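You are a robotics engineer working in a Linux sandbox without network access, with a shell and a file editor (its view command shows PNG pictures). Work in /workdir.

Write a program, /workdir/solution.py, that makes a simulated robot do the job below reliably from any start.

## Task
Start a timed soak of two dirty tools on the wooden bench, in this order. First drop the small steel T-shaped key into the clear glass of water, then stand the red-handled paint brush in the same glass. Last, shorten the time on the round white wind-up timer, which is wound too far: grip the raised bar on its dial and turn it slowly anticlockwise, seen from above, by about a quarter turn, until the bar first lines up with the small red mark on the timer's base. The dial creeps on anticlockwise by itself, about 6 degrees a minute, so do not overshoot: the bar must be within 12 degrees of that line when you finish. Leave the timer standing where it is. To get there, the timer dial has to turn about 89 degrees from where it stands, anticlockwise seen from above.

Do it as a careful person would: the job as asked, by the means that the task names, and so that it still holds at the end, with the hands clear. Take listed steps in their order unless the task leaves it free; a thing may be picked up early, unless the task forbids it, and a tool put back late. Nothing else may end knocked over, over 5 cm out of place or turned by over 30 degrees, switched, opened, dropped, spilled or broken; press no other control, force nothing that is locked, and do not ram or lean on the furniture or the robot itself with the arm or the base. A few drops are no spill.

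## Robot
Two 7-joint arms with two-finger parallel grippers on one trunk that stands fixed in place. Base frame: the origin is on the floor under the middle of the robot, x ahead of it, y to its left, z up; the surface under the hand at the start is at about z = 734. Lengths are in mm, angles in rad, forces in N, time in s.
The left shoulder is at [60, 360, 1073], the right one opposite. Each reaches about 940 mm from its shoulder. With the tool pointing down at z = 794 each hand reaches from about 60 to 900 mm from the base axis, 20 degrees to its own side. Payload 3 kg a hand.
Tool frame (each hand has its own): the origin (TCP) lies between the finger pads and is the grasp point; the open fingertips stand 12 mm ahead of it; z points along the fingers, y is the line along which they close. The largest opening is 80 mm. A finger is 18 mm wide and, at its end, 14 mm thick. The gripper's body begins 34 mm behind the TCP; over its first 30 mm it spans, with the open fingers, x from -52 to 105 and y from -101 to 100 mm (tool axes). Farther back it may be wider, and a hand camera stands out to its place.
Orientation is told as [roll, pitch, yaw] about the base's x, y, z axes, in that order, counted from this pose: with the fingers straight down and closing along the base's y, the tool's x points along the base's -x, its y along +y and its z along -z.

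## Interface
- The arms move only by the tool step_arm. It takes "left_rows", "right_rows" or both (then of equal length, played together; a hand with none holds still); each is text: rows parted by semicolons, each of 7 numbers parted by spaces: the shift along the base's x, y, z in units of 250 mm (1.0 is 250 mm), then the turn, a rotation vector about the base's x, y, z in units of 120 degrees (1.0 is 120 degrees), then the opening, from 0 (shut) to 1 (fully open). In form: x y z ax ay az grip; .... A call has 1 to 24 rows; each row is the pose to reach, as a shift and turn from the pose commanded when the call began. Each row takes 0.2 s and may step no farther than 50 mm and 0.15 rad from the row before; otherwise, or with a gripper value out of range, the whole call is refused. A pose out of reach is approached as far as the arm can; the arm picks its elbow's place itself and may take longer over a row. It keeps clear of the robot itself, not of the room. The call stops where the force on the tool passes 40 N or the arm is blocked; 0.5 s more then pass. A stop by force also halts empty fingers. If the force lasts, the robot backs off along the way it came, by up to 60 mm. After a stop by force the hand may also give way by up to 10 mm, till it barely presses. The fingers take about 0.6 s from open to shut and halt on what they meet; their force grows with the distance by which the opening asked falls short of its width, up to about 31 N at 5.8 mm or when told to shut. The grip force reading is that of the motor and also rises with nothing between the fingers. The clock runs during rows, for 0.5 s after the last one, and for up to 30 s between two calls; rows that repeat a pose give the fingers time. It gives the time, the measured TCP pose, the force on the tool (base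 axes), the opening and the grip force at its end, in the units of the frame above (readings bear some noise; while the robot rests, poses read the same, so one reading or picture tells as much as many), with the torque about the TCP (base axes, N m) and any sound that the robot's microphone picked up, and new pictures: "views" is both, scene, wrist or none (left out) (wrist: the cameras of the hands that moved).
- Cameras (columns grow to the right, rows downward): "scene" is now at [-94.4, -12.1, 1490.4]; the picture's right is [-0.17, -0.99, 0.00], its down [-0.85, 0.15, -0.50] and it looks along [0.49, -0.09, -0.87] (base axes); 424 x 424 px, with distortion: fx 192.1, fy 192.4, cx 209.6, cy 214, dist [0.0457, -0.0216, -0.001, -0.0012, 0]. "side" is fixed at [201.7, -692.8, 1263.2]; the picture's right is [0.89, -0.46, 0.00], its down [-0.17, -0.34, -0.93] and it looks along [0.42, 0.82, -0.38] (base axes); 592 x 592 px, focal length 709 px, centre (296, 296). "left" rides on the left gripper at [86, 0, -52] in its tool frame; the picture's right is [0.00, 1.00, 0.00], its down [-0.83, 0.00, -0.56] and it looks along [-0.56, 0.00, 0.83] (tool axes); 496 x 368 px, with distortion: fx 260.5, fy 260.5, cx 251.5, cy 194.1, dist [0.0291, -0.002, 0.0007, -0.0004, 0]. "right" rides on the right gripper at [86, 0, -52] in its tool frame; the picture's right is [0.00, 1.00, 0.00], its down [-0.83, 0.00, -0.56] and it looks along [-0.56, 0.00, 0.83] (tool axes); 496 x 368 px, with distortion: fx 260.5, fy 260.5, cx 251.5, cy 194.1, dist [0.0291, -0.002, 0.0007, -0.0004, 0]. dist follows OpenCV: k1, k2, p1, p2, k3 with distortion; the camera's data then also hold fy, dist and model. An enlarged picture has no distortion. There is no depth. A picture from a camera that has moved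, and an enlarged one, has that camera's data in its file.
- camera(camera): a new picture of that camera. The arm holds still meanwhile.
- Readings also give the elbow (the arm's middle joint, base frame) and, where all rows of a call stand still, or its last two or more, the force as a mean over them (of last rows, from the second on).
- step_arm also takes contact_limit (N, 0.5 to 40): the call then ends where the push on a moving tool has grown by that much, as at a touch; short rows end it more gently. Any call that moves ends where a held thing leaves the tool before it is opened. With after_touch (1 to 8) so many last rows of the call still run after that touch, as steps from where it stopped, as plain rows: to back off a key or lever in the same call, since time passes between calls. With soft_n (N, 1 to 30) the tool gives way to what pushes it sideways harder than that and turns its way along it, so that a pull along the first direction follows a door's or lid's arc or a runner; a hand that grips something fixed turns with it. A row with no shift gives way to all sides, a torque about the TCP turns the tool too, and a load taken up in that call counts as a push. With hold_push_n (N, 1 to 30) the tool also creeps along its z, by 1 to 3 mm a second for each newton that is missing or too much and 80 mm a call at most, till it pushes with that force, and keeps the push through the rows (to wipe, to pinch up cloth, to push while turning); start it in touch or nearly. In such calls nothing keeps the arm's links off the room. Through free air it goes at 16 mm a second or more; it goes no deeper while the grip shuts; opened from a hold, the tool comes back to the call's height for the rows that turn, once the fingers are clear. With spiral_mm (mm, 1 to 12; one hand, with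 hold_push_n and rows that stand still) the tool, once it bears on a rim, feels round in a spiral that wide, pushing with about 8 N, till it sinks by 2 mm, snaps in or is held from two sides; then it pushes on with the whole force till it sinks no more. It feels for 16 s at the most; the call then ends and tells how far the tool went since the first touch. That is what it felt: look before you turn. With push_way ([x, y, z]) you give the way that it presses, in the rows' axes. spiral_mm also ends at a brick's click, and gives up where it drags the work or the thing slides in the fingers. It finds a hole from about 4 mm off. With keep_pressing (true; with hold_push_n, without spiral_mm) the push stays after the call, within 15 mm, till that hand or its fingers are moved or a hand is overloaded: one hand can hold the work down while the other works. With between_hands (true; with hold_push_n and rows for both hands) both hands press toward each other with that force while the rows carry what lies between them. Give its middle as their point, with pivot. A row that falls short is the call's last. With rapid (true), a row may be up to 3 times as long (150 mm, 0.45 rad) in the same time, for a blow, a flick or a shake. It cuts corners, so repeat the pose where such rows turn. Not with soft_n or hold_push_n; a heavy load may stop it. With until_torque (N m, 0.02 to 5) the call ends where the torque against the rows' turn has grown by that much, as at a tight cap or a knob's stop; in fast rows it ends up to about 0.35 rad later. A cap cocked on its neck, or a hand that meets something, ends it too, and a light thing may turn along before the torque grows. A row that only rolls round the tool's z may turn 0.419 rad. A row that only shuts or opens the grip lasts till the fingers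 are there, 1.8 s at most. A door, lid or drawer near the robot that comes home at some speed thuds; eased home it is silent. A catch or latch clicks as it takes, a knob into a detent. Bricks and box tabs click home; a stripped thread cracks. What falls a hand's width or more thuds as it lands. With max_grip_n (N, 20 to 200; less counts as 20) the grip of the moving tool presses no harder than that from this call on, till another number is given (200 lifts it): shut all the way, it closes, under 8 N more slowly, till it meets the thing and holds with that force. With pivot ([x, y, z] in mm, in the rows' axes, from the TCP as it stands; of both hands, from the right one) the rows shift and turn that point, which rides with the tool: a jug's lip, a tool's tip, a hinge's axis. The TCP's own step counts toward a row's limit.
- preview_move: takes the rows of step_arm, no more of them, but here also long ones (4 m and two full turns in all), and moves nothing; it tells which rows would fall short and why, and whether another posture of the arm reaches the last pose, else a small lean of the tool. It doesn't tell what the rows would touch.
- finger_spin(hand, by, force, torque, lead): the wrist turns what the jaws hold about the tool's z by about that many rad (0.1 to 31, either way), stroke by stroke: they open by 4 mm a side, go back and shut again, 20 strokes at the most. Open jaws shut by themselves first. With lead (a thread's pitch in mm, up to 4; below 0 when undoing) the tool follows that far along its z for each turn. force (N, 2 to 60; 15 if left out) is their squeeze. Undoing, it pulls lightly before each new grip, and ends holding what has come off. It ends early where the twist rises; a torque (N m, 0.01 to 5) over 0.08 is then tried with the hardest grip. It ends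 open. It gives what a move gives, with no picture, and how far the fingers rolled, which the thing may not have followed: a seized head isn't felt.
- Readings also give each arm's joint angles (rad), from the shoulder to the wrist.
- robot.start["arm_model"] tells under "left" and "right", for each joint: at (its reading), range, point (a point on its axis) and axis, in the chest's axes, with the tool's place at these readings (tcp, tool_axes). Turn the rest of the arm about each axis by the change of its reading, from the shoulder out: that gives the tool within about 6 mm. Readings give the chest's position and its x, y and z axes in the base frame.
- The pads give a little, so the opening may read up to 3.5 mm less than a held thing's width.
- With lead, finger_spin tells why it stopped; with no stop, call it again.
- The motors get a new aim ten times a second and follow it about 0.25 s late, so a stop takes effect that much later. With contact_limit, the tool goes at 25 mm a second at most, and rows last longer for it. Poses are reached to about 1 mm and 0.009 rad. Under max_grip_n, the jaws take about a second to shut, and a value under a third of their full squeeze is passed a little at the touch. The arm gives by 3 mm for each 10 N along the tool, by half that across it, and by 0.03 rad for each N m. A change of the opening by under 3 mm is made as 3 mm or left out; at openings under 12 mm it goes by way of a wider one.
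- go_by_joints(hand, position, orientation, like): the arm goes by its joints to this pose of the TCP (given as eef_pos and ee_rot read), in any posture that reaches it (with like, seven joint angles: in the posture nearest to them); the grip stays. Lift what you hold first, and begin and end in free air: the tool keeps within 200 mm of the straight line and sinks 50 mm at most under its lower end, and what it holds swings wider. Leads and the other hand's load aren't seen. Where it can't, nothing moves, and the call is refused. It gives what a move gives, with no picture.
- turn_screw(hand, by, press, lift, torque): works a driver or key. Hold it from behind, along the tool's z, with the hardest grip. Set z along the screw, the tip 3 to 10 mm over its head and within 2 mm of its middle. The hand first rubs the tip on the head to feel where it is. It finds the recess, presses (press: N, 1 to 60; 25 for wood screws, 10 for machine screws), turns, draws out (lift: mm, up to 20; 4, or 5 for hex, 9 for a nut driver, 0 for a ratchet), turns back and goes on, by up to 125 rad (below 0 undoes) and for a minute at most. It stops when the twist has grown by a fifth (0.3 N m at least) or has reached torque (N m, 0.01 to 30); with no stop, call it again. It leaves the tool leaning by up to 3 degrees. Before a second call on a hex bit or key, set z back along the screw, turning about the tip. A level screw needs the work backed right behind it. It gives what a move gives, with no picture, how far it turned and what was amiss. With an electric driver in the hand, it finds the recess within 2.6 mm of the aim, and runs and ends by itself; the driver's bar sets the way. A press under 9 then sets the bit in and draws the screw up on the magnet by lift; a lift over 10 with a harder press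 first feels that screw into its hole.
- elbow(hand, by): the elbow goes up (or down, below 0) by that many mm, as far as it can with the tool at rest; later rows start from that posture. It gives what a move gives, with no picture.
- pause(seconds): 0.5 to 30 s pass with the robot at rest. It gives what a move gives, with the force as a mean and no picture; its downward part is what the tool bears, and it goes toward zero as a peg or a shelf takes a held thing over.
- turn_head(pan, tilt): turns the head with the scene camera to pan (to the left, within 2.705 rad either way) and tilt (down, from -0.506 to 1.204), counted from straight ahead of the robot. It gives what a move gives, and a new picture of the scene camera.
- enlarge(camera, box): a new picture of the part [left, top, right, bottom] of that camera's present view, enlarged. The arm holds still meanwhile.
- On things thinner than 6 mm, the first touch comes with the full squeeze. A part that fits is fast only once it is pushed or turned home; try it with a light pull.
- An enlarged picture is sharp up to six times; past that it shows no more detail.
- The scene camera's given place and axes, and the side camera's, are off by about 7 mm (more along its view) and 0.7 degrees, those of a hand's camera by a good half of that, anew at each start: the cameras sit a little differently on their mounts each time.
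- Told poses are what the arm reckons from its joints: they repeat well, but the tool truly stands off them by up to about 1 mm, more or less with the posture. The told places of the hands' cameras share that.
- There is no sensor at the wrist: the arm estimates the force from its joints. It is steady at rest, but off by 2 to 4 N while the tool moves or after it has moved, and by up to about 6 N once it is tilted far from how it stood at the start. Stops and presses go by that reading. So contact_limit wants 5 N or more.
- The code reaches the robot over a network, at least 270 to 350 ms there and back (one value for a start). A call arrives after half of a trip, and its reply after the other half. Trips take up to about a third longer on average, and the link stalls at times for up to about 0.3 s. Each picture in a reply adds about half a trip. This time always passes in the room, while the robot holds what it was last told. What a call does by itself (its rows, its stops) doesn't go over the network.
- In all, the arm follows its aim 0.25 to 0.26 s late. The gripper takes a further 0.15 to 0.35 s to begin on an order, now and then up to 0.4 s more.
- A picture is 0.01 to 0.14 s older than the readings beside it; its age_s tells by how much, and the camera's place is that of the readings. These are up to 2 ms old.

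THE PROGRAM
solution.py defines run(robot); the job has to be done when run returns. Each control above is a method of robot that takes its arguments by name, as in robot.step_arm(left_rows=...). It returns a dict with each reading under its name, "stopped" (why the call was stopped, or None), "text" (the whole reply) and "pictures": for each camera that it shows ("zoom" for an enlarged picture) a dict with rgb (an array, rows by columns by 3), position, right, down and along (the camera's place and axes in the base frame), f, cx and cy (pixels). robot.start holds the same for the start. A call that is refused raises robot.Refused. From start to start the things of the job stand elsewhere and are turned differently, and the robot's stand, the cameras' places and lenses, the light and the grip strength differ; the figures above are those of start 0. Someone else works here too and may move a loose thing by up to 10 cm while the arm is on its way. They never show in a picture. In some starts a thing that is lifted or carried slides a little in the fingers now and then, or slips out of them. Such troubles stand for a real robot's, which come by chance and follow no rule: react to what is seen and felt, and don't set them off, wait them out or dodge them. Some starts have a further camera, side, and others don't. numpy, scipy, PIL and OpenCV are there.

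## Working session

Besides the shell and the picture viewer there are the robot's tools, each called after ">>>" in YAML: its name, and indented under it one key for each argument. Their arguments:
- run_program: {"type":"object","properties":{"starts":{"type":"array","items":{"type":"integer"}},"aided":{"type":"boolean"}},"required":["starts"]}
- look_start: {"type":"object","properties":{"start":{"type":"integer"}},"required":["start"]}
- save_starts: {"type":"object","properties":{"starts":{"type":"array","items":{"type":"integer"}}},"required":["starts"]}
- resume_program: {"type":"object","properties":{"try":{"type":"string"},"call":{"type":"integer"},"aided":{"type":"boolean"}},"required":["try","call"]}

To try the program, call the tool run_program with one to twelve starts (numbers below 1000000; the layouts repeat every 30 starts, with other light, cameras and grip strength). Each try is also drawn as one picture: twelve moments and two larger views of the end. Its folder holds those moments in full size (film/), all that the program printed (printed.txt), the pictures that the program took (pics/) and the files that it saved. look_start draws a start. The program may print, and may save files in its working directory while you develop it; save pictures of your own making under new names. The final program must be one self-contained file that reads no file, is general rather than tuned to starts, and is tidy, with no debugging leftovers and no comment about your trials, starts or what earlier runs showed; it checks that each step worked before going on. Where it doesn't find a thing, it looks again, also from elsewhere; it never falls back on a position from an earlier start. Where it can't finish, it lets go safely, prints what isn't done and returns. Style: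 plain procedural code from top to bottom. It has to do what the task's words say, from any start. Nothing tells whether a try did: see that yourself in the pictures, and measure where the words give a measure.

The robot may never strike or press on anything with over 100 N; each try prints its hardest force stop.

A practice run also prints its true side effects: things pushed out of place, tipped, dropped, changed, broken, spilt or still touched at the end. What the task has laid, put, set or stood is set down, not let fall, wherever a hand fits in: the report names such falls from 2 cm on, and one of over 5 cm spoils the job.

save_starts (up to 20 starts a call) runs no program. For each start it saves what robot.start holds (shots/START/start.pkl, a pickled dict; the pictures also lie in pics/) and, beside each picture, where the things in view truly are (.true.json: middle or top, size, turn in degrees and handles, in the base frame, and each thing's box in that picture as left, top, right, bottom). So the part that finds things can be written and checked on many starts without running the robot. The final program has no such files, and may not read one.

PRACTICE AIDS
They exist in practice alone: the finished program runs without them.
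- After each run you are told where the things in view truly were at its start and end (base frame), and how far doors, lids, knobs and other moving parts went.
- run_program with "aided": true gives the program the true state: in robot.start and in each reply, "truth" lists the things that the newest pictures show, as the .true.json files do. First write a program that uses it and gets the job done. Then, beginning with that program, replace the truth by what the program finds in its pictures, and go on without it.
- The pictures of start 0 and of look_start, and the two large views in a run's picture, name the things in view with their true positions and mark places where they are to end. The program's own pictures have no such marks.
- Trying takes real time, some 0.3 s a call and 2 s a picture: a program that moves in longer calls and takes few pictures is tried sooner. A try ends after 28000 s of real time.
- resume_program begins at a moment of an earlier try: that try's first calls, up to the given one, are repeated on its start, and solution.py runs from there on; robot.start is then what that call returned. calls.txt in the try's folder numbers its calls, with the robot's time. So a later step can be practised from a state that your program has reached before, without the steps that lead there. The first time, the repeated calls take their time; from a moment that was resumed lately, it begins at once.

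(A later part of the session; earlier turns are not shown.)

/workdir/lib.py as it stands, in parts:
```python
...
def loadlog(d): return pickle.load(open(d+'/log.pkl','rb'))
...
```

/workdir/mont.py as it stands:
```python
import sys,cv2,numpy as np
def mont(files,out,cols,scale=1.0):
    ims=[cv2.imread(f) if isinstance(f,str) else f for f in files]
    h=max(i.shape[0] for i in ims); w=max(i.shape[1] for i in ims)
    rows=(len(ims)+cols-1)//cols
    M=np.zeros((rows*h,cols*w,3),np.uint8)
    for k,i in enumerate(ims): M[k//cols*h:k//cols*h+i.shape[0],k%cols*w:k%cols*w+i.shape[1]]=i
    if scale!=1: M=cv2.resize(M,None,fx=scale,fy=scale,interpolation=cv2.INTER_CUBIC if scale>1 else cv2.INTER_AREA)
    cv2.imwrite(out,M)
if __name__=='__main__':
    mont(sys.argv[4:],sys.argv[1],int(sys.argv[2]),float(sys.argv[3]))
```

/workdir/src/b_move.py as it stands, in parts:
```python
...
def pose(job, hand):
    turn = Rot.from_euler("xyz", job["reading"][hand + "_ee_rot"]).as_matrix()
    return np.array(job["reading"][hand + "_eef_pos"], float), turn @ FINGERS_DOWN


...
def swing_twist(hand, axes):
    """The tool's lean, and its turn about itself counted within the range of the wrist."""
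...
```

```bash
cd /workdir && sed -n 1,420p solution.py
```

```text
"""Drop the key into the glass, stand the brush in it, and turn the timer's bar to its red mark."""
import contextlib
import itertools

import cv2
import numpy as np
from scipy import ndimage as ndi
from scipy.optimize import least_squares
from scipy.spatial.transform import Rotation as Rot

HANDS = ("right", "left")
SIDE = {"right": -1, "left": 1}
UP = np.array([0.0, 0.0, 1.0])
FINGERS_DOWN = np.diag([-1.0, 1.0, -1.0])
BENCH_Z = 734.0
FIRST_LOOK_Y = 15.0                        # the search starts on the bench straight ahead
TRAVEL = 230.0                             # height over the bench at which a hand clears everything
CARRY = 300.0                              # the same for a hand from which the brush may hang
PAD_MIDDLE = np.array([-1.5, 45.9, 3.0])   # middle of an open finger's pad as its camera sees it, in tool axes
CAMERA_AT, CAMERA_SLANT = np.array([86.0, 0.0, -52.0]), np.radians(34)
CAMERA_AXES = np.array([[0, -0.829, -0.559], [1, 0, 0], [0, -0.559, 0.829]])
UPPER_ARM, FOREARM, WRIST_OFFSET, WRIST_TO_TCP, WRIST_RADIUS = 326.0, 393.0, 88.0, 207.0, 90.0
GLASS_RADIUS, GLASS_HEIGHT = 40.0, 92.0
DIAL_RADIUS, DIAL_TOP, BAR_TOP, MARK_TOP = 36.0, 32.5, 38.0, 24.5
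BRUSH_LENGTH, HANDLE_LENGTH, HANDLE_HALF_THICK = 196.0, 128.0, 4.5
HANDLE_HALF_WIDTH = np.array([[0, 5, 10, 15, 20, 30, 40, 50, 70, 90, 100, 110, 115, 120, 128],   # from the handle's tip
                              [1, 4, 6.3, 8, 9, 10, 10.3, 10, 8.5, 7, 7.5, 10, 14.5, 18.5, 19]])


class Unfinished(Exception):
    """A step of the job could not be done."""


def heading(angle):
    return np.stack([np.cos(angle), np.sin(angle), np.zeros_like(angle)], -1)


def wrapped(angle, period=2 * np.pi):
    return (angle + period / 2) % period - period / 2


def unit(vector):
    return vector / np.linalg.norm(vector, axis=-1, keepdims=True)


def combinations(*choices):
    return np.array(list(itertools.product(*choices)), float).T


# Moving the arms

def tool_axes(yaw, pitch=0.0, roll=0.0):
    """Fingers down, then pitched away from the camera's side, then turned to the yaw."""
    angles = np.stack(np.broadcast_arrays(roll, -pitch, yaw), -1)
    return Rot.from_euler("xyz", angles).as_matrix() @ FINGERS_DOWN


def pose(job, hand):
    turn = Rot.from_euler("xyz", job["reading"][hand + "_ee_rot"]).as_matrix()
    return np.array(job["reading"][hand + "_eef_pos"], float), turn @ FINGERS_DOWN


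def shoulder(hand):
    return np.array([60.0, 360.0 * SIDE[hand], 1073.0])


def width(job, hand):
    return job["reading"][hand + "_gripper_width"]


def swing_twist(hand, axes):
    """The tool's lean, and its turn about itself counted within the range of the wrist."""
    normal = np.cross(-UP, axes[:, 2])
    swing = normal / max(np.linalg.norm(normal), 1e-9) * np.arctan2(np.linalg.norm(normal), -axes[2, 2])
    rest = Rot.from_rotvec(-swing).as_matrix() @ axes @ FINGERS_DOWN
    middle = -SIDE[hand] * np.radians(80)
    return np.array([swing[0], swing[1], middle + wrapped(np.arctan2(rest[1, 0], rest[0, 0]) - middle)])


def path_through(hand, poses, step, turn):
    """Poses no more than step (mm) and turn (rad) apart, from the first of the given ones through the others."""
    path = []
    for (p0, axes0), (p1, axes1) in zip(poses, poses[1:]):
        a0, a1 = swing_twist(hand, axes0), swing_twist(hand, axes1)
        count = int(max(1, np.ceil(np.linalg.norm(p1 - p0) / step), np.ceil(np.linalg.norm(a1 - a0) / turn)))
        for share in np.arange(1, count + 1) / count:
            a = a0 + share * (a1 - a0)
            path.append((p0 + share * (p1 - p0), Rot.from_rotvec([a[0], a[1], 0]).as_matrix() @ tool_axes(a[2])))
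    return path


def rows_for(job, hand, path):
    p0, axes0 = pose(job, hand)
    grip = job["opening"][hand] / 80
    rows = [[*(p - p0) / 250, *Rot.from_matrix(axes @ axes0.T).as_rotvec() / np.radians(120), grip] for p, axes in path]
    return {hand + "_rows": ";".join(" ".join(f"{value:.5f}" for value in row) for row in rows)}


def move(job, hand, *poses, step=45.0, turn=0.125, **options):
    """Moves the hand through the poses; tells whether it got there."""
    while poses:
        path = path_through(hand, [pose(job, hand), *poses], step, turn)
        path, poses = path[:22], path[22:]
        job["reading"] = job["robot"].step_arm(**rows_for(job, hand, path), **options)
        p, axes = pose(job, hand)
        if job["reading"]["stopped"] or np.linalg.norm(p - path[-1][0]) > 20 or np.abs(axes - path[-1][1]).max() > 0.15:
            return False
    return True


def set_grip(job, hand, opening, **options):
    job["opening"][hand] = float(opening)
    move(job, hand, pose(job, hand), **options)


def raised(job, place, height=TRAVEL):
    """The pose straight above a pose, at least at that height over the bench."""
    p, axes = place
    return np.array([p[0], p[1], max(p[2], job["z"] + height)]), axes


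def off_wall(job, p, gap):
    return p - np.r_[job["wall"][0], 0] * max(0.0, gap - room_from_wall(job, p[None]))


def way_over(job, hand, place, height=TRAVEL):
    """The poses that lead at a safe height to straight above a pose; the hand turns where it clears the wall."""
    ends = [raised(job, pose(job, hand), height), raised(job, place, height)]
    turning = angles_between(ends[0][1], ends[1][1]) > 0.2
    detour = [(off_wall(job, p, 130), axes) for p, axes in ends if turning and room_from_wall(job, p[None]) < 130]
    return ends[0], *detour, ends[1]


def unwind(job, hand):
    """Turns a wrist that has flipped over back to its usual posture, high over the bench."""
    joints = job["reading"][hand + "_joint angles"]
    if joints[5] < 0 and abs(joints[4]) > 1.5:
        p, axes = raised(job, pose(job, hand), CARRY)
        move(job, hand, (p, axes))
        position = [float(job["wall"][1] - 240), float(p[1]), float(job["z"] + CARRY + 20)]
        with contextlib.suppress(job["robot"].Refused):
            job["reading"] = job["robot"].go_by_joints(hand=hand, position=position, like=job["posture"][hand],
                                                       orientation=[0.0, 0.0, -0.8 * SIDE[hand]])


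def park(job, hand):
    unwind(job, hand)
    p, axes = pose(job, hand)
    rest = np.array([job["wall"][1] - 340, 450 * SIDE[hand], job["z"] + 320])
    if np.linalg.norm(p - rest) > 10:
        twist = SIDE[hand] * np.clip(SIDE[hand] * swing_twist(hand, axes)[2], -2.6, 0)
        move(job, hand, *way_over(job, hand, (rest, tool_axes(twist))))


def make_way(job, hand):
    """Gets the other hand out of the way, and this one ready to move."""
    park(job, HANDS[hand == "right"])
    unwind(job, hand)


def travel(job, hand, place):
    make_way(job, hand)
    move(job, hand, *way_over(job, hand, place), place)


# Pictures

def make_view(job, hand, picture):
    """A hand camera's picture without distortion, with the fingers masked out and the colour cast removed."""
    K = np.array([[picture["f"], 0, picture["cx"]], [0, picture.get("fy", picture["f"]), picture["cy"]], [0, 0, 1.0]])
    rgb = np.ascontiguousarray(picture["rgb"])
    mask = np.full(rgb.shape[:2], 255, np.uint8)
    row, col = np.mgrid[:rgb.shape[0], :rgb.shape[1]]
    if picture.get("dist") is not None:
        maps = cv2.initUndistortRectifyMap(K, np.array(picture["dist"], float), None, K, rgb.shape[1::-1], cv2.CV_32FC1)
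        rgb = cv2.remap(rgb, *maps, cv2.INTER_CUBIC, borderMode=cv2.BORDER_REPLICATE)
        mask = cv2.remap(mask, *maps, cv2.INTER_NEAREST)
        a, b = np.abs(col - K[0, 2]) / K[0, 0] + (80 - width(job, hand)) / 165, (row - K[1, 2]) / K[1, 1]
        mask[(b > 0.25) & (a > 0.29) & (b > 0.25 + 0.8 * (a - 0.68))] = 0
    if hand not in job["gain"]:
        job["gain"][hand] = grey_gain(rgb, K)
    u, _, w = np.linalg.svd(np.stack([picture["right"], picture["down"], picture["along"]], 1))
    told = (np.array(picture["position"], float), u @ w)
    p, R = mounted(told, job["mount"][hand])
    rgb = np.clip(rgb * job["gain"][hand], 0, 255).astype(np.uint8)
    logs = np.log(cv2.GaussianBlur(rgb.astype(np.float32), (0, 0), 0.7) + 12)
    tones = np.dstack([logs.mean(2), logs[..., 0] - logs[..., 2], logs[..., 0] - logs[..., 1], mask / np.float32(255)])
    wood = ((tones[..., 2] > 0.115) & (tones[..., 2] < 0.45) & (mask > 0)).astype(np.float32)
    return {"rgb": rgb, "mask": mask, "tones": tones, "wood": wood, "K": K, "told": told, "p": p, "R": R,
            "hand": hand, "tool": pose(job, hand)}


def grey_gain(rgb, K):
    """The colour gains that make the open fingers' pads grey."""
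    samples = []
    for side in (-1, 1):
        col, row = (K @ [0.49 * side, 0.46, 1])[:2].astype(int)
        window = rgb[row - 25:row + 25, col - 25:col + 25].reshape(-1, 3).astype(float)
        low, high = np.percentile(window.mean(1), [10, 50])
        samples.append(window[(window.mean(1) >= low) & (window.mean(1) <= high)])
    colour = np.vstack(samples).mean(0)
    return colour.mean() / colour


def mounted(told, mount):
    return told[0] + told[1] @ mount[:3], told[1] @ Rot.from_rotvec(mount[3:] / 200).as_matrix()


def look(job, hand):
    view = make_view(job, hand, job["robot"].camera(camera=hand)["pictures"][hand])
    job["lens"][hand] = view["K"]
    return view


def look_closely(job, hand, point, radius):
    """An enlarged view of what lies within the radius of the point."""
    tcp, axes = pose(job, hand)
    p, R = mounted((tcp + axes @ CAMERA_AT, axes @ CAMERA_AXES), job["mount"][hand])
    col, row = project({"p": p, "R": R, "K": job["lens"][hand]}, point)
    half = np.clip(job["lens"][hand][0, 0] * radius / ((point - p) @ R[:, 2]), 32, 150)
    col, row = np.clip(col, half * 4 / 3, 495 - half * 4 / 3), np.clip(row, half, 367 - half)
    box = [int(col - half * 4 / 3), int(row - half), int(col + half * 4 / 3), int(row + half)]
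    return make_view(job, hand, job["robot"].enlarge(camera=hand, box=box)["pictures"]["zoom"])


def viewpoint(point, yaw, slant, distance, ahead=0.0):
    """The tool pose whose camera sees the point from that slant off the vertical, ahead (rad) of its picture's middle."""
    camera = point + distance * (UP * np.cos(slant) - heading(yaw) * np.sin(slant))
    axes = tool_axes(yaw, slant - ahead - CAMERA_SLANT)
    return camera - axes @ CAMERA_AT, axes


def project(view, points):
    q = (np.asarray(points, float) - view["p"]) @ view["R"] @ view["K"].T
    return q[..., :2] / np.maximum(q[..., 2:], 1.0)


def sample(image, cells):
    """The image's values at fractional [row, column] places."""
    return ndi.map_coordinates(image, np.moveaxis(cells, -1, 0), order=1, mode="nearest")


def camera_rays(view, pixels):
    pixels = np.asarray(pixels, float)
    return np.concatenate([pixels, np.ones_like(pixels[..., :1])], -1) @ np.linalg.inv(view["K"]).T


def make_grid(low, high, step):
    low = np.array(low[:2], float)
    return {"low": low, "step": step, "shape": tuple(int(n) for n in np.ceil((np.array(high[:2]) - low) / step))}


def cell_to_xy(grid, cells):
    return grid["low"] + grid["step"] * np.asarray(cells, float)


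def xy_to_cell(grid, xy):
    return (np.asarray(xy, float)[..., :2] - grid["low"]) / grid["step"]


def grid_xy(grid):
    return cell_to_xy(grid, np.moveaxis(np.indices(grid["shape"]), 0, -1))


def top_view(view, image, grid, z, mode=cv2.INTER_LINEAR):
    """The image laid on the level z: rows run along the base's x, columns along its y."""
    s, offset = grid["step"], np.r_[grid["low"], z] - view["p"]
    H = view["K"] @ view["R"].T @ np.array([[0, s, offset[0]], [s, 0, offset[1]], [0, 0, offset[2]]])
    return cv2.warpPerspective(image, H, grid["shape"][::-1], flags=mode | cv2.WARP_INVERSE_MAP)


def median_layer(layers):
    """The median of top views whose last channel tells where they see anything, and how many see each cell."""
    seen = np.array(layers)[..., -1:] > 0.99
    ranked, count = np.sort(np.where(seen, np.array(layers)[..., :-1], np.float32(9)), 0), seen.sum(0)
    middle = np.take_along_axis(ranked, np.array([np.maximum(count - 1, 0) // 2, count // 2]), 0).mean(0)
    return middle * (count > 0), count[..., 0]


def usual_tones(views, grid, z):
    return median_layer([top_view(v, v["tones"], grid, z) for v in views])


def agreement(layers):
    """How alike the fine patterns of the top views are, which is high where a surface lies at their level."""
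    patterns, count = [], 0
    for layer in layers:
        seen = cv2.erode((layer[..., 3] > 0.99).astype(np.float32), np.ones((5, 5)))
        fine = layer[..., 0] - cv2.blur(np.ascontiguousarray(layer[..., 0]), (5, 5))
        patterns.append(seen * fine / np.sqrt(cv2.blur(fine * fine, (5, 5)) + 0.012 ** 2))
        count = count + seen
    return cv2.blur((sum(patterns) ** 2 - sum(p * p for p in patterns)) / np.maximum(count * (count - 1), 12), (3, 3))


# Calibrating the hand cameras

def pad_pixels(views):
    """Middles of the two dark finger pads, which stay put while the background changes."""
    bright = np.max([cv2.GaussianBlur(v["rgb"].max(2).astype(np.float32), (0, 0), 0.7) for v in views], 0)
    found = []
    for side in (-1, 1):
        left, top = (views[0]["K"] @ [0.47 * side, 0.45, 1])[:2].astype(int) - 60
        window = bright[top:top + 130, left:left + 120]
        labels, _ = ndi.label(ndi.binary_opening(window < np.percentile(window, [8, 45]).mean(), iterations=2))
        row, col = ndi.center_of_mass(labels == 1 + np.argmax(np.bincount(labels.ravel(), minlength=2)[1:]))
        found.append([left + col, top + row])
    return np.array(found)


def match_views(views, grid, z):
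    """Pairs of views that show the same spot, and the rays along which they see it."""
    sift = cv2.SIFT_create(nfeatures=700, contrastThreshold=0.012, edgeThreshold=7, enable_precise_upscale=True)
    features = []
    for v in views:
        grey = top_view(v, cv2.cvtColor(v["rgb"], cv2.COLOR_RGB2GRAY), grid, z, cv2.INTER_CUBIC)
        grey = (255 * (grey / 255) ** 0.7).astype(np.uint8)
        seen = cv2.erode(top_view(v, v["mask"], grid, z, cv2.INTER_NEAREST), np.ones((15, 15)))
        spots = sorted({(*k.pt, k.size, k.octave) for k in sift.detect(grey, seen) if k.size < 12})
        spots, looks = sift.compute(grey, [cv2.KeyPoint(x, y, size, 0, 0, octave) for x, y, size, octave in spots])
        if len(spots) > 2:
            xy = cell_to_xy(grid, [k.pt[::-1] for k in spots])
            features.append((len(features), v, xy, looks, camera_rays(v, project(v, np.c_[xy, np.full(len(xy), z)]))))
    pairs, rays_a, rays_b = [], [], []
    for (i, _, xy_a, looks_a, a), (j, _, xy_b, looks_b, b) in itertools.combinations(features, 2):
        unlike = (looks_a ** 2).sum(1)[:, None] + (looks_b ** 2).sum(1) - 2 * looks_a @ looks_b.T
        unlike[np.linalg.norm(xy_a[:, None] - xy_b, axis=2) > 45] = 1e6
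        best, two = unlike.argmin(1), np.partition(unlike, 1, axis=1)
        good = (two[:, 0] < 0.5 * two[:, 1]) & (two[:, 0] < 260 ** 2) & (unlike.argmin(0)[best] == np.arange(len(best)))
        pairs += [(i, j)] * good.sum()
        rays_a.append(a[good])
        rays_b.append(b[best[good]])
    return [f[1] for f in features], *np.array(pairs).T, np.vstack(rays_a), np.vstack(rays_b)


def calibrate(job, views):
    """Finds how the hand cameras truly sit, from matched spots and the finger pads."""
    middle = np.mean([v["tool"][0] for v in views], 0)
    grid = make_grid(middle - [260, 420, 0], middle + [300, 420, 0], 1.0)
    used, first, second, rays_a, rays_b = match_views(views, grid, job["z"] + 10)
    owners = [[v for v in views if v["hand"] == hand] for hand in HANDS]
    pad_rays = [camera_rays(own[0], pad_pixels(own)) for own in owners]

    def ray_gaps(x):
        places = [mounted(v["told"], x.reshape(2, 6)[HANDS.index(v["hand"])]) for v in used]
        p, R = np.array([q[0] for q in places]), np.array([q[1] for q in places])
        a, b = np.einsum("nij,nj->ni", R[first], rays_a), np.einsum("nij,nj->ni", R[second], rays_b)
        return ((p[second] - p[first]) * unit(np.cross(a, b) + 1e-9)).sum(1)

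    def pad_errors(x):
        errors = []
        for own, rays, mount in zip(owners, pad_rays, x.reshape(2, 6)):
            p, R = mounted(own[-1]["told"], mount)
            tcp, axes = own[-1]["tool"]
            pads = (tcp + PAD_MIDDLE * [[1, -1, 1], [1, 1, 1]] @ axes.T - p) @ R
            errors.append((pads - rays * pads[:, 2:])[:, :2].ravel())
        return np.concatenate(errors)

    x, spread = np.zeros(12), np.tile([3, 3, 3, 1.2, 1.2, 1.2], 2)
    for scale in (4, 2, 1, 0.6, 0.5, 0.5):
        weight = 1 / (1 + (ray_gaps(x) / scale) ** 2)
        pad_weight = 15 / (1 + (pad_errors(x) / (3 * scale)) ** 2) * (scale < 4)
        x = least_squares(lambda q: np.r_[ray_gaps(q) * weight, pad_errors(q) * pad_weight, q / spread],
                          x, method="lm", max_nfev=40).x
    job["mount"] = dict(zip(HANDS, x.reshape(2, 6)))
    for v in views:
        v["p"], v["R"] = mounted(v["told"], job["mount"][v["hand"]])


# The bench and what stands on it

def find_wall(job, views, step):
    """The wall's normal and distance: the line behind which the wood ends for good."""
    grid = make_grid([max(v["tool"][0][0] for v in views) - 80, -600], [1200, 600], step)
    seen = sum(top_view(v, v["tones"], grid, job["z"])[..., 3] for v in views)
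    wood = sum(top_view(v, v["wood"], grid, job["z"]) for v in views)
    xy, wood = grid_xy(grid)[seen > 0.99], wood[seen > 0.99] / seen[seen > 0.99]
    best = (8000 / step ** 2, None, None)
    for angle in np.radians(np.r_[-20:-3:1.0, -3:3:0.25, 3:21:1.0]):
        normal = heading(angle)[:2]
        before = np.cumsum(np.bincount(np.clip(xy @ normal / step + 0.5, 0, None).astype(int), wood - 0.4, 1))
        stretch = before - np.minimum.accumulate(before)
        if stretch.max() > best[0]:
            best = (stretch.max(), normal, (stretch.argmax() + 0.5) * step)
    if best[1] is not None:
        job["wall"] = best[1:]
    return best[1] is not None


def bench_grid(job, views, step):
    """A grid over the stretch of bench that the views cover."""
    normal, distance = job["wall"]
    ends = np.mean([v["tool"][0][1] for v in views]) + np.array([-330, 330])
    wall = (distance - ends * normal[1]) / normal[0]
    return make_grid([wall.min() - (distance - job["front"]) - 70, ends[0]], [wall.max() + 10, ends[1]], step)


def measure_bench(job):
    """Refines the bench's height and the wall, and finds the front edge: the strongest line that runs along the wall."""
    job["front"] = job["wall"][1] - 380
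    views, grid = job["views"], bench_grid(job, job["views"], 1.5)
    wood = np.mean([top_view(v, v["wood"], grid, job["z"]) for v in views], 0) > 0.6
    levels = job["z"] + np.arange(-15, 16, 1.5)
    sharpness = np.array([(agreement([top_view(v, v["tones"], grid, z) for v in views]) * wood).mean() for z in levels])
    job["z"] = np.average(levels, weights=np.maximum(sharpness - 0.7 * sharpness.max(), 0) + 1e-12)
    find_wall(job, views, 2.0)
    tones, count = usual_tones(views, grid, job["z"])
    rise = np.clip(np.gradient(tones, axis=0) * [1, 2, 4], -0.1, 0.1)[count > 2]
    rows = (grid_xy(grid)[count > 2] @ job["wall"][0] / 1.5).astype(int)
    lines = sum(np.abs(np.bincount(rows, rise[:, k])) for k in range(3))
    job["front"] = 1.5 * (0.5 + ndi.uniform_filter1d(lines, 3)[:int((job["wall"][1] - 150) / 1.5)].argmax())


def survey(job, y):
    """New views from all round the stretch of bench at that y, by both hands."""
    normal, distance = job["wall"]
    job["views"], job["heights"] = [], None
    for hand in HANDS[::-1]:
        centre = (distance - 170) * normal + (y + 65 * SIDE[hand]) * np.array([-normal[1], normal[0]])
        arm = centre - shoulder(hand)[:2]
        centre -= unit(arm) * max(0.0, np.linalg.norm(arm) - 740)
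```

```bash
cd /workdir && sed -n 1130,1385p solution.py
```

```text
    if not pick_up(job, grasp, (6.0, 24.0), CARRY):
        return None
    direction = swings[n] @ axis @ axes
    gripped = (choices["middle"][n] - place) @ axes * [1, 0, 1]
    held = (gripped - choices["along"][n] * direction, direction, np.array([0.0, 1.0, 0.0]))
    job["load"] = brush_points(*held)[::50]
    return hand, held


def holding_pose(held, bristles, lean_to, lean):
    """The tool pose that puts the end of the bristles there, with the brush leaning that way by that much, flat side down."""
    tip, axis, across = held
    across = unit(across - (across @ axis) * axis)
    down, side = -UP * np.cos(lean) - heading(lean_to) * np.sin(lean), heading(lean_to - np.pi / 2)
    axes = np.stack([down, side, np.cross(down, side)], -1) @ np.stack([axis, across, np.cross(axis, across)])
    return bristles - axes @ (tip + BRUSH_LENGTH * axis), axes


def way_in(job, held, lean_to):
    """The poses that take the bristles from over the rim to the bottom, with the brush leaning more and more."""
    stages = ((GLASS_HEIGHT + 35, 0, 15), (GLASS_HEIGHT + 15, 0, 15), (60, 6, 18), (32, 12, 23), (8, 14, 25))
    return [holding_pose(held, np.r_[job["glass"], job["z"] + up] - back * heading(lean_to), lean_to, np.radians(lean))
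            for up, back, lean in stages]


def bring_over_glass(job, hand, held):
    """Turns the brush upright over the glass; gives the way it is to lean, clear of the timer and the wall, or None."""
    leans = -SIDE[hand] * np.radians(np.arange(105, 421, 15))
    tips = job["glass"] + 90 * heading(leans)[:, :2]
    awkward = np.abs(wrapped(leans + np.radians(118 * SIDE[hand])))
    merits = np.minimum(np.linalg.norm(tips - job["timer"], axis=1), 170) - 25 * awkward
    axes = pose(job, hand)[1]
    for lean_to, nearer in itertools.product(leans[np.argsort(-merits)], (0, 60, 130)):
        poses = way_in(job, held, lean_to)
        spot = off_wall(job, poses[0][0], 215)
        spot += nearer * unit((shoulder(hand) - spot) * [1, 1, 0])
        route = [(spot, axes), (spot, poses[0][1]), poses[0]]
        room = min(room_from_wall(job, placed(np.vstack([body_points(), [0, 0, 20]]), *place)) for place in poses)
        if room > 30 and reach_to_spare(hand, spot, axes) > 10 and in_reach(job, hand, *route, poses[-1]):
            move(job, hand, *route, step=25, turn=0.1)
            return lean_to
    return None


def watch(job, hand, lean_to, attempt):
    """This hand's views of the brush over the glass from two sides; it stays at the last."""
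    views = []
    job["opening"][hand] = 80.0
    for side in np.radians([170, 120, 145, 95, 65, 200]) + 0.12 * attempt:
        p, axes = viewpoint(np.r_[job["glass"], job["z"] + 150], lean_to - SIDE[hand] * side, np.radians(52), 345)
        if len(views) < 2 and room_from_wall(job, placed(body_points(), p, axes)) > 15 and in_reach(job, hand, (p, axes)):
            move(job, hand, (p, axes))
            views.append(look(job, hand))
    return views


def see_held_brush(job, hand, held, views):
    """How the brush sits in the hand now, in tool axes; None if it, or the glass under it, is not seen."""
    if not views or not holds(job, hand):
        return None
    p, axes = pose(job, hand)
    turns = [axes @ Rot.from_rotvec([0, angle, 0]).as_matrix() for angle in (0, 0.3, -0.3, 0.7, 1.2)]
    seen = fit_brush(job, views, [(p + turn @ held[0], turn @ held[1], turn @ held[2]) for turn in turns])
    rim = np.r_[job["glass"], job["z"] + GLASS_HEIGHT]
    if seen is None or not glass_in_place(job, look_closely(job, views[-1]["hand"], rim, 60)):
        return None
    return (seen[0] - p) @ axes, seen[1] @ axes, held[2]


def lower_brush(job, hand, held, lean_to, attempt):
    """Lowers the brush into the glass while the other hand watches; tells whether it is seen standing on the bottom."""
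    other = HANDS[hand == "right"]
    views = watch(job, other, lean_to, attempt)
    for _ in range(4):
        held = see_held_brush(job, hand, held, views)
        if held is None:
            return False
        poses, (p, axes) = way_in(job, held, lean_to), pose(job, hand)
        if np.linalg.norm((p + axes @ (held[0] + BRUSH_LENGTH * held[1]))[:2] - job["glass"]) > 22:
            move(job, hand, poses[0], step=15, turn=0.08)
            views = [look(job, other)]
            continue
        move(job, hand, *poses[:2], step=10, turn=0.05)
        for _ in range(3):
            level = pose(job, hand)[0][2]
            move(job, hand, *[q for q in poses[2:] if q[0][2] < level - 1], step=8, contact_limit=6)
            p, axes = pose(job, hand)
            if not poses[-1][0][2] + 9 < p[2] < level - 3 or not holds(job, hand):
                break
        seen = see_held_brush(job, hand, held, [look(job, other)])
        if seen is not None and in_glass(job, (p + axes @ seen[0], axes @ seen[1], None), 30):
            return True
        move(job, hand, *[q for q in poses[::-1] if q[0][2] > p[2]], step=8)
        views = watch(job, other, lean_to, attempt) if holds(job, hand) else []
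    return False


def stand_brush(job, hand, held):
    """Stands the brush in the glass and lets go; gives the brush as it is then seen, or None."""
    for attempt in range(3):
        if holds(job, hand):
            locate_glass(job, hand, CARRY)
        if not holds(job, hand):
            break
        lean_to = bring_over_glass(job, hand, held)
        if lean_to is None:
            break
        if holds(job, hand) and lower_brush(job, hand, held, lean_to, attempt):
            move(job, hand, (pose(job, hand)[0] + UP, pose(job, hand)[1]))
            set_grip(job, hand, 50)
            p, axes = pose(job, hand)
            move(job, hand, (p - 45 * axes[:, 2], axes), raised(job, (p - 45 * axes[:, 2], axes), TRAVEL + 30), step=20)
            down = -(0.83 * UP + 0.56 * heading(lean_to))
            end = np.r_[job["glass"], job["z"] + 14] - 21 * heading(lean_to)
            expected = (end - BRUSH_LENGTH * down, down, heading(lean_to - np.pi / 2))
            return fit_brush(job, [look(job, each) for each in HANDS], [expected])
    return None


def soak_brush(job):
    left = None
    for attempt in range(8):
        brush = search(job, find_brush, "brush", left)
        left = brush[0] + 60 * brush[1]
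        if not in_glass(job, brush, 50):
            held = take_brush(job, brush, attempt)
            brush = held and stand_brush(job, *held)
            put_back(job)
        if brush is not None and in_glass(job, brush, 50):
            job["handle"] = [(*brush[0] + along * brush[1] + 8 * UP, 20) for along in range(0, 100, 15)]
            return
    raise Unfinished("the brush did not get into the glass")


# The timer

def read_timer(job):
    """The directions of the bar and of the red mark."""
    for _ in range(3):
        for turn, slant in ((0, 3), (1.5, 8)):
            point = np.r_[job["timer"], job["z"] + DIAL_TOP]
            job["opening"][job["hand"]] = 80.0
            look_at(job, job["hand"], point, turn, np.radians(slant), 290, TRAVEL)
            found = read_dial(job, look_closely(job, job["hand"], point, 52), job["timer"])
            if found is not None:
                job["timer"], bar, mark = found
                if mark is not None:
                    return bar, mark
        job["timer"] = search(job, find_timer, "timer", job["timer"])
    raise Unfinished("the timer's bar and mark could not be made out")


def turning_poses(job, bar, by):
    """The hand, its opening and the poses with which to turn the bar by that much, or by as much of it as there is room for.

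    The bar is held by its sides; by its ends only where the hand does not fit otherwise, and for a short turn.
    """
    disc = (np.arange(DIAL_RADIUS + 1)[:, None, None] * heading(np.arange(0, 6.3, 0.05))).reshape(-1, 3)
    map_obstacles(job, job["timer"], np.r_[job["timer"], job["z"] + BAR_TOP] + disc)
    quarter, pitch, share = combinations(range(4), np.radians([0, -5, 5, -10, 10]), np.linspace(0, 1, 9))
    turn = np.where(quarter % 2, np.clip(by, -0.8, 0.8), by) * share
    axes = tool_axes(bar + quarter * np.pi / 2 + turn, pitch)
    places = np.c_[np.tile(job["timer"], (len(axes), 1)), job["z"] + DIAL_TOP + tcp_height(pitch)]
    openings = np.where(quarter % 2, 52.0, 22.0)
    room = np.minimum.accumulate(room_for_hand(job, places, axes, openings).reshape(-1, 9), axis=1).ravel()
    merits = 1.5 * np.minimum(room, 8) + 16 * turn / by - 4 * (quarter % 2) - 60 * pitch ** 2 - 100 * (share == 0)
    spare = {hand: np.minimum.accumulate(reach_to_spare(hand, places, axes).reshape(-1, 9), axis=1).ravel() for hand in HANDS}
    poses = list(zip(places, axes))
    merits = {hand: merits + 0.7 * (hand == job["hand"]) for hand in HANDS}
    hand, n = best_reachable(job, merits, axes, spare, lambda n: [raised(job, poses[n - n % 9]), *poses[n - n % 9:n + 1]])
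    return hand, openings[n], poses[n - n % 9], poses[n]


def turn_bar(job, bar, by, pressed):
    """Grips the bar and turns it slowly. Pressed on the bench, the timer's base stays put; else it turns along."""
    hand, opening, (place, axes), (_, turned) = turning_poses(job, bar, by)
    job["opening"][hand] = opening
    travel(job, hand, raised(job, (place, axes), 130))
    move(job, hand, (np.r_[place[:2], pose(job, hand)[0][2]], axes))
    if touch_down(job, hand, place - UP, axes):
        move(job, hand, (np.r_[place[:2], pose(job, hand)[0][2] + (0.5 if pressed else 2.0)], axes))
        set_grip(job, hand, 0, max_grip_n=200)
        gripped = opening - 21 < width(job, hand) < opening - 9
        if gripped and pressed:
            move(job, hand, *[pose(job, hand)] * 6, hold_push_n=30, keep_pressing=True, soft_n=3)
            giving = {"soft_n": 3} if opening < 30 else {}
            move(job, hand, (pose(job, hand)[0], turned), turn=0.04, hold_push_n=30, keep_pressing=True, **giving)
            move(job, hand, *[pose(job, hand)] * 5, hold_push_n=3)
        elif gripped:
            move(job, hand, (pose(job, hand)[0], turned), turn=0.04)
        set_grip(job, hand, opening)
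    move(job, hand, (pose(job, hand)[0] + 20 * UP, pose(job, hand)[1]), step=10)
    move(job, hand, raised(job, pose(job, hand)))


def set_timer(job):
    """Turns the bar to the mark; if the base has slipped round on the way, the timer is put straight again."""
    bar, mark = read_timer(job)
    straight, creep = mark, np.radians(1.5)
    for _ in range(7):
        short, askew = wrapped(mark - bar - np.pi / 4, np.pi) + np.pi / 4, wrapped(mark - straight)
        if abs(short) > np.radians(7):
            turn_bar(job, bar + creep, short - creep - np.radians(3), True)
        elif abs(askew) > np.radians(15):
            turn_bar(job, bar + creep, -askew, False)
        else:
            return
        bar, mark = read_timer(job)
    raise Unfinished("the timer did not come to stand with its bar at the mark")


# The job

def look_round(job):
    """Finds the wall, calibrates the cameras, measures the bench and finds the glass and the timer."""
    views = [make_view(job, hand, job["reading"]["pictures"][hand]) for hand in HANDS]
    for pitch in (0.3, -0.3, None):
        if find_wall(job, views, 4.0):
            break
        if pitch is None:
            raise Unfinished("the bench was not found")
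        for hand in HANDS:
            move(job, hand, (pose(job, hand)[0] + [-60, 0, 20], tool_axes(0.0, pitch)))
            views.append(look(job, hand))
    survey(job, FIRST_LOOK_Y)
    calibrate(job, job["views"])
    measure_bench(job)
    job["glass"] = search(job, find_glass, "glass")
    job["timer"] = search(job, find_timer, "timer")


def run(robot):
    job = {"robot": robot, "reading": robot.start, "z": BENCH_Z,
           "hand": "right",                               # the hand that worked last
           "opening": dict.fromkeys(HANDS, 80.0),
           "posture": {hand: list(robot.start[hand + "_joint angles"]) for hand in HANDS},
           "mount": dict.fromkeys(HANDS, np.zeros(6)),    # how each hand's camera sits off its told place
           "gain": {}, "lens": {},
           "grasp": None,                                 # where the thing in the hand was taken from
           "load": np.zeros((0, 3)),                      # points on the thing in the hand, in tool axes
           "handle": []}                                  # columns under the handle of the brush in the glass
    steps = [(look_round, "look over the bench"), (soak_key, "drop the key into the glass"),
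             (soak_brush, "stand the brush in the glass"), (set_timer, "turn the timer's bar to the red mark")]
    try:
        while steps:
            job["blocked"] = []
            steps[0][0](job)
            steps.pop(0)
    except (Unfinished, robot.Refused) as reason:
        print(f"Not done, as {reason}:", "; ".join(name for _, name in steps))
    put_back(job)
    for hand in HANDS:
        if holds(job, hand):
            set_grip(job, hand, min(width(job, hand) + 15, 80))
        if "wall" in job:
            park(job, hand)
```

```bash
cd /workdir && cat calls.py; python3 - <<'E'
from lib import *
L=loadlog('runs/043_start1038')
for i,(n,kw,r) in enumerate(L):
    if isinstance(r,str) or n!='step_arm': continue
    h='left' if 'left_rows' in kw else 'right'
    p,A=pose({'reading':r},h)
    print(i,r['t'],h[0],p,np.degrees(swing_twist(h,A)).round(),len(kw[h+'_rows'].split(';')),{k:v for k,v in kw.items() if 'rows' not in k},(r['stopped'] or '')[:50],r[h+'_contact_force'],r[h+'_gripper_width'])
E
```

```text
from lib import *
L=loadlog(sys.argv[1]); a,b=int(sys.argv[2]),int(sys.argv[3]); key=sys.argv[4] if len(sys.argv)>4 else None
for i in range(a,min(b+1,len(L))):
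    n,kw,r=L[i]
    if isinstance(r,str): print(i,r); continue
    h='left' if 'left_rows' in kw or kw.get('camera')=='left' else 'right'
    if n=='step_arm':
        job={'reading':r}; p,A=pose(job,h)
        T=[t for t in r.get('truth') or [] if key and key in t['name']]
        print(i,r['t'],h[0],len(kw[h+'_rows'].split(';')),p,np.degrees(swing_twist(h,A)).round(),'w',r[h+'_gripper_width'],'j7',r[h+'_joint angles'][6],(r['stopped'] or '')[:70],*([((np.array(T[0]['centre'])-p)@A),T[0]['yaw'],T[0]['tilt']] if T else []))
    else: print(i,n,kw.get('camera',''),r['text'][:150] if n=='preview_move' else '')
1 2.9 r [ 546.  -448.8 1054.1] [ 0. -0.  0.] 7 {}  [1.0, -0.4, 0.4] 80.0
2 5.6 l [695.5  49.5 964.5] [-8.  9. 45.] 9 {}  [-0.8, 0.4, -1.6] 80.0
4 8.9 l [673.4  78.3 963.6] [ -1.  -5. -10.] 10 {}  [-1.3, 0.7, -1.0] 80.0
6 12.2 l [701.1  96.9 964. ] [  9.   5. -60.] 10 {}  [-1.4, 0.7, -0.4] 80.0
8 15.6 l [734.8 106.6 964.6] [   4.   -2. -115.] 10 {}  [-0.7, -0.5, -0.7] 80.0
10 19.2 l [726.6  72.2 963.3] [   4.  -22. -170.] 11 {}  [-0.1, 1.2, 1.1] 80.0
12 22.8 l [734.6  53.8 963.7] [ -11.  -10. -225.] 11 {}  [-0.6, 1.5, 0.0] 80.0
14 26.6 l [ 545.4  448.8 1054.5] [   0.    0. -149.] 12 {}  [0.4, 0.8, 0.1] 80.0
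15 30.0 r [694.1 -37.7 964.1] [  8.   9. -45.] 12 {}  [0.8, 0.4, -0.2] 80.0
17 34.1 r [670.5 -68.3 964.4] [ 1. -5. 10.] 10 {}  [0.6, 1.3, -0.7] 80.0
19 37.4 r [700.3 -85.6 963.5] [-8.  5. 60.] 10 {}  [-0.8, 1.9, -0.2] 80.0
21 40.8 r [732.3 -95.2 963.8] [ -5.  -2. 115.] 10 {}  [-0.9, -1.1, 0.0] 80.0
23 44.4 r [725.5 -60.9 964.3] [ -4. -21. 170.] 11 {}  [-0.1, -0.3, -0.9] 80.0
25 47.9 r [733. -42. 964.] [ 11. -11. 225.] 11 {}  [0.4, -0.6, -0.2] 80.0
27 61.0 r [ 552.1 -450.2 1054.1] [  0.  -0. 149.] 12 {}  [1.2, 1.2, -1.0] 80.0
29 65.9 l [813.1   1.3 865.3] [ -12.  -14. -219.] 18 {}  [-0.6, 0.0, -0.1] 80.0
31 68.4 l [813.    1.8 864.3] [ -11.  -14. -219.] 1 {}  [-0.5, 0.0, -1.0] 21.0
32 69.5 l [813.2   0.8 864.5] [ -11.  -14. -219.] 1 {}  [-0.7, 0.4, -0.8] 21.0
33 75.7 l [812.3   1.2 749.3] [ -11.  -14. -219.] 19 {'contact_limit': 6} stopped in row 16 (left hand): the force on the to [0.8, 2.2, 0.7] 21.0
34 76.7 l [812.8   0.9 749. ] [ -11.  -14. -219.] 1 {}  [0.6, 2.0, 0.5] 21.0
35 78.1 l [813.5   1.2 750.4] [ -11.  -14. -219.] 1 {'max_grip_n': 200}  [1.0, 1.4, 2.5] 2.0
36 80.0 l [812.9   1.3 780. ] [ -11.  -14. -219.] 5 {}  [1.2, 1.6, -0.7] 2.0
37 81.6 l [812.4   1.4 873.3] [ -11.  -14. -219.] 4 {}  [-0.5, 0.5, 0.7] 2.0
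38 84.2 l [622.   11.7 909.7] [  -3.   -3. -219.] 8 {}  [-0.5, 0.8, 0.0] 2.0
40 88.2 l [634.9 -15.  874.2] [  26.  -37. -144.] 13 {}  [-1.6, 0.0, 3.1] 2.0
41 90.6 l [635.6 -14.7 836.2] [  26.  -36. -144.] 4 {'contact_limit': 6}  [-1.1, -0.1, 3.1] 2.0
43 92.5 l [635.6 -14.7 836.3] [  26.  -36. -144.] 1 {}  [-1.4, -0.1, 3.1] 20.0
44 94.0 l [635.3 -15.  883.9] [  26.  -36. -144.] 3 {}  [-0.8, -1.4, 2.5] 20.0
45 96.4 l [609.1 -33.8 902.7] [  11.  -16. -144.] 5 {}  [-1.6, 0.0, 0.8] 79.5
47 103.9 l [ 553.3  450.  1054.5] [  -0.    0. -145.] 14 {}  [0.5, -0.3, 0.5] 79.5
49 108.7 r [624.2  78.4 864.8] [-8.  5. 56.] 18 {}  [-1.0, 0.3, 0.3] 80.0
51 110.9 r [624.3  77.7 864.8] [-8.  5. 56.] 1 {}  [0.0, 0.1, 0.1] 35.5
52 112.0 r [625.4  77.8 865.1] [-8.  6. 55.] 1 {}  [-0.5, 0.3, -0.8] 35.5
53 118.3 r [624.9  77.  748.2] [-8.  6. 56.] 19 {'contact_limit': 6} stopped in row 17 (right hand): the force on the t [1.4, 0.2, 0.7] 35.5
54 119.8 r [631.7  82.  748.2] [-8.  6. 55.] 3 {}  [-0.5, -0.9, -1.2] 35.5
55 121.2 r [631.6  81.5 748.4] [-8.  6. 55.] 1 {'max_grip_n': 200}  [-0.8, -0.8, -1.1] 18.0
56 123.0 r [631.5  80.9 777.9] [-8.  6. 56.] 5 {}  [-0.3, -0.3, -2.6] 18.0
57 126.0 r [ 631.7   81.1 1035.3] [-8.  6. 56.] 11 {}  [-0.1, 1.0, -2.7] 18.0
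58 127.8 r [ 661.5   18.3 1033.8] [-3.  2. 55.] 4 {}  [-0.2, -0.8, -0.7] 18.0
61 133.9 r [ 627.7   23.4 1023.4] [ 56.  34. -33.] 22 {}  [0.7, 1.6, 2.2] 18.0
62 136.5 r [ 627.4   22.9 1023.6] [ 74.  43. -60.] 8 {}  [1.4, 1.3, 2.7] 18.0
64 140.4 l [ 533.2  125.5 1073.8] [-14. -12. -50.] 14 {}  [1.1, 1.4, 0.2] 79.5
67 143.7 l [ 471.8   -7.3 1073.7] [ -0. -18.   0.] 8 {}  [0.6, 1.7, 1.0] 79.5
70 146.5 r [ 625.5   25.8 1009.2] [ 73.  42. -62.] 4 {}  [1.4, 1.7, 3.4] 18.0
71 151.7 r [617.6  39.3 901.7] [ 65.  37. -62.] 16 {'contact_limit': 6}  [1.0, 1.1, 5.0] 18.0
74 154.0 r [617.7  39.  902.2] [ 65.  37. -63.] 1 {}  [0.6, 1.2, 2.3] 18.0
75 155.4 r [617.7  39.3 902.8] [ 65.  36. -63.] 1 {}  [0.7, 1.1, 2.4] 50.0
76 157.6 r [639.7   0.9 993.8] [ 65.  37. -63.] 7 {}  [0.9, 0.5, 1.3] 50.0
79 162.1 l [ 552.9  450.7 1054. ] [-0.  0. -0.] 12 {}  [-0.5, 1.7, -0.1] 79.5
80 167.9 r [731.8 -50.8 980.5] [-1.  5. 64.] 22 {}  [-0.4, 0.4, 0.7] 80.0
81 170.2 r [758.  -65.6 976.7] [-21.  -4. 100.] 7 {}  [-0.2, 1.0, -0.5] 80.0
84 175.9 r [ 767.6 -113.   864.3] [ 0.  0. 47.] 14 {}  [0.2, -0.3, -0.2] 21.8
85 177.0 r [ 767.5 -113.1  864.5] [ 0.  0. 47.] 1 {}  [0.6, -0.3, -0.2] 21.8
86 182.4 r [ 767.1 -113.   778.2] [-0. -0. 47.] 16 {'contact_limit': 6} stopped in row 15 (right hand): the force on the t [0.5, 1.1, 1.1] 21.8
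87 183.5 r [ 767.4 -113.6  778.1] [ 0.  0. 47.] 1 {}  [0.4, 0.7, -0.7] 21.8
88 185.0 r [ 767.3 -113.1  778.1] [ 0.  0. 47.] 1 {'max_grip_n': 200}  [0.1, 0.6, 0.0] 4.5
89 187.0 r [ 768.9 -112.1  778. ] [ 0. -1. 47.] 6 {'hold_push_n': 30, 'keep_pressing': True, 'soft_n': 3}  [-2.8, -0.1, 28.7] 4.8
90 192.3 r [ 770.2 -112.5  777.7] [-1. -1. 96.] 22 {'hold_push_n': 30, 'keep_pressing': True, 'soft_n': 3}  [1.3, -1.0, 30.1] 4.5
91 194.9 r [ 770.6 -112.5  777.7] [ -0.  -0. 114.] 9 {'hold_push_n': 30, 'keep_pressing': True, 'soft_n': 3}  [0.9, 1.1, 32.5] 4.5
92 196.7 r [ 766.5 -114.   777.9] [ -1.   1. 114.] 5 {'hold_push_n': 3}  [1.8, 1.0, 3.7] 4.5
93 198.6 r [ 766.5 -114.1  778.2] [ -0.   0. 114.] 1 {}  [0.9, 0.5, 1.3] 21.5
94 199.8 r [ 765.6 -114.8  795. ] [ -1.   1. 114.] 2 {}  [1.8, 0.0, -1.0] 21.5
95 201.5 r [ 765.3 -114.2  964.7] [ -1.   1. 114.] 4 {}  [0.4, 0.8, -0.7] 21.5
96 204.1 r [748.1 -70.7 976.8] [-19.  -8. 114.] 5 {}  [0.5, 0.3, -0.4] 80.0
98 208.5 r [ 553.8 -449.2 1054.6] [ -0.  -0. 114.] 11 {}  [0.9, -0.5, -0.2] 80.0
```

```bash
cd /workdir && cat > solution.py <<'E'
def run(robot):
    r = robot.start
    print("STOPPED:", r.get("stopped"))
    print(r["text"][:900])
E
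```

```text
(no output)
```

>>> resume_program:
  try: "042_start1038"
  call: 91

```text
start 1038: the program ran to its end; ended at 193 s after 0 calls; force stops 1, the hardest at 40 N; side effects: timer dial is still touched; picture: runs/045_start1038/film.png
truly, at the start (base frame, mm): small steel t key middle [822.0, -1.0, 738.0], turned -19.0 degrees; glass tumbler middle [645.0, -8.0, 780.0], turned -90.0 degrees; medium red paint brush middle [691.0, 116.0, 741.0], turned 31.0 degrees; timer dial middle [767.0, -113.0, 763.0], turned to 268.8 degrees (shut 0.0, open 330.0); black webbing strap middle [667.0, 261.0, 743.0], its own corners [[664.0, 134.0, 735.0], [656.0, 294.0, 747.0], [637.0, 318.0, 741.0], [634.0, 141.0, 735.0]], 88% lying open; big led bulb middle [770.0, 115.0, 766.0], turned -76.0 degrees; pale grey light switch middle [677.0, 298.0, 740.0], turned -73.0 degrees; black power adapter middle [701.0, 61.0, 749.0], turned 176.0 degrees; blue bottle opener middle [796.0, 257.0, 736.0], turned -150.0 degrees; red perfume bottle middle [821.0, 329.0, 749.0], turned 35.0 degrees; black and red screwdriver middle [711.0, -382.0, 749.0], turned -53.0 degrees; keyboard power slider middle [726.0, -195.0, 751.0], slid to 0.0 (shut 0.0, open 5.0); brown capacitor middle [740.0, -215.0, 757.0], turned -64.0 degrees; grey battery cover middle [840.0, 83.0, 741.0], turned -133.0 degrees; brown capacitor middle [749.0, -211.0, 757.0], turned -63.0 degrees; junction box lid middle [632.0, -459.0, 758.0], turned -134.0 degrees
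truly, at the end (base frame, mm): small steel t key middle [644.0, -9.0, 750.0], turned 37.0 degrees; glass tumbler middle [645.0, -8.0, 780.0], turned -90.0 degrees; medium red paint brush middle [628.0, 20.0, 829.0], turned -60.0 degrees; timer dial middle [770.0, -111.0, 763.0], turned to 184.9 degrees (shut 0.0, open 330.0); round wind-up timer middle [770.0, -111.0, 747.0], turned -61.0 degrees; keyboard battery spring middle [730.0, -139.0, 746.0], slid to 2.6 (shut 0.0, open 6.0); grey aaa battery middle [741.0, -161.0, 747.0], turned -63.0 degrees; green aaa battery middle [761.0, -200.0, 747.0], turned -63.0 degrees; keyboard power slider middle [726.0, -195.0, 751.0], slid to 0.0 (shut 0.0, open 5.0); brown capacitor middle [749.0, -211.0, 757.0], turned -63.0 degrees; brown capacitor middle [740.0, -215.0, 757.0], turned -64.0 degrees; black lens carriage middle [848.0, -225.0, 748.0], turned -90.0 degrees; black keyboard middle [746.0, -271.0, 745.0], turned -63.0 degrees; black power adapter middle [708.0, 61.0, 749.0], turned 175.0 degrees; carriage guide rod middle [841.0, -295.0, 752.0], slid to 0.0 (shut 0.0, open 26.0); grey battery cover middle [840.0, 83.0, 741.0], turned -133.0 degrees
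truly, parts that move: timer dial turns from 0 (shut) to 330 (open) degrees: 268.8 at the start, 184.9 to 268.8 on the way, 184.9 at the end; keyboard power slider slides from 0 (shut) to 5 (open) mm: 0 at the start, 0 to 0 on the way, 0 at the end; clear case lid turns from 0 (shut) to 150 (open) degrees: -0 at the start, -0 to -0 on the way, -0 at the end; carriage guide rod slides from 0 (shut) to 26 (open) mm: 0 at the start, 0 to 0 on the way, 0 at the end; keyboard battery spring slides from 0 (shut) to 6 (open) mm: 2.6 at the start, 2.6 to 2.6 on the way, 2.6 at the end
STOPPED: None
t: 193.3
left_eef_pos: [554.3, 450.5, 1055.0]
left_ee_rot: [-0.002, 0.0, -0.004]
left_contact_force: [-1.1, 1.4, 0.5]
left_torque: [-0.09, -0.07, -0.14]
left_gripper_width: 80.0
left_grip_force: 0.0
left_joint angles: [-0.539, -0.12, 0.349, 2.244, 0.051, 1.011, -0.223]
left_elbow: [107.9, 355.9, 1396.2]
right_eef_pos: [770.7, -112.6, 777.9]
right_ee_rot: [0.002, 0.002, 1.992]
right_contact_force: [4.1, 0.2, 29.8]
right_still pressing with: 30
right_torque: [-0.18, 0.0, -0.11]
right_gripper_width: 4.5
right_grip_force: 38.2
right_joint angles: [-0.068, 1.168, 0.632, 1.173, -0.698, 1.011, -1.361]
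right_elbow: [378.9, -332.8, 1136.0]
right joints allow a turn about the tool's z of: [3.84, -2.269]
chest position: [-0.7, 0.3, 1072.9]
chest axes: [[1.0, 0.0, 0.0007], [0.0, 1.0, -0.0001], [-0.0007, 0.0001, 1.0]]
head pan, tilt: [0.035, 0.581]
stops so far: 1, the hardest at 40 N
```

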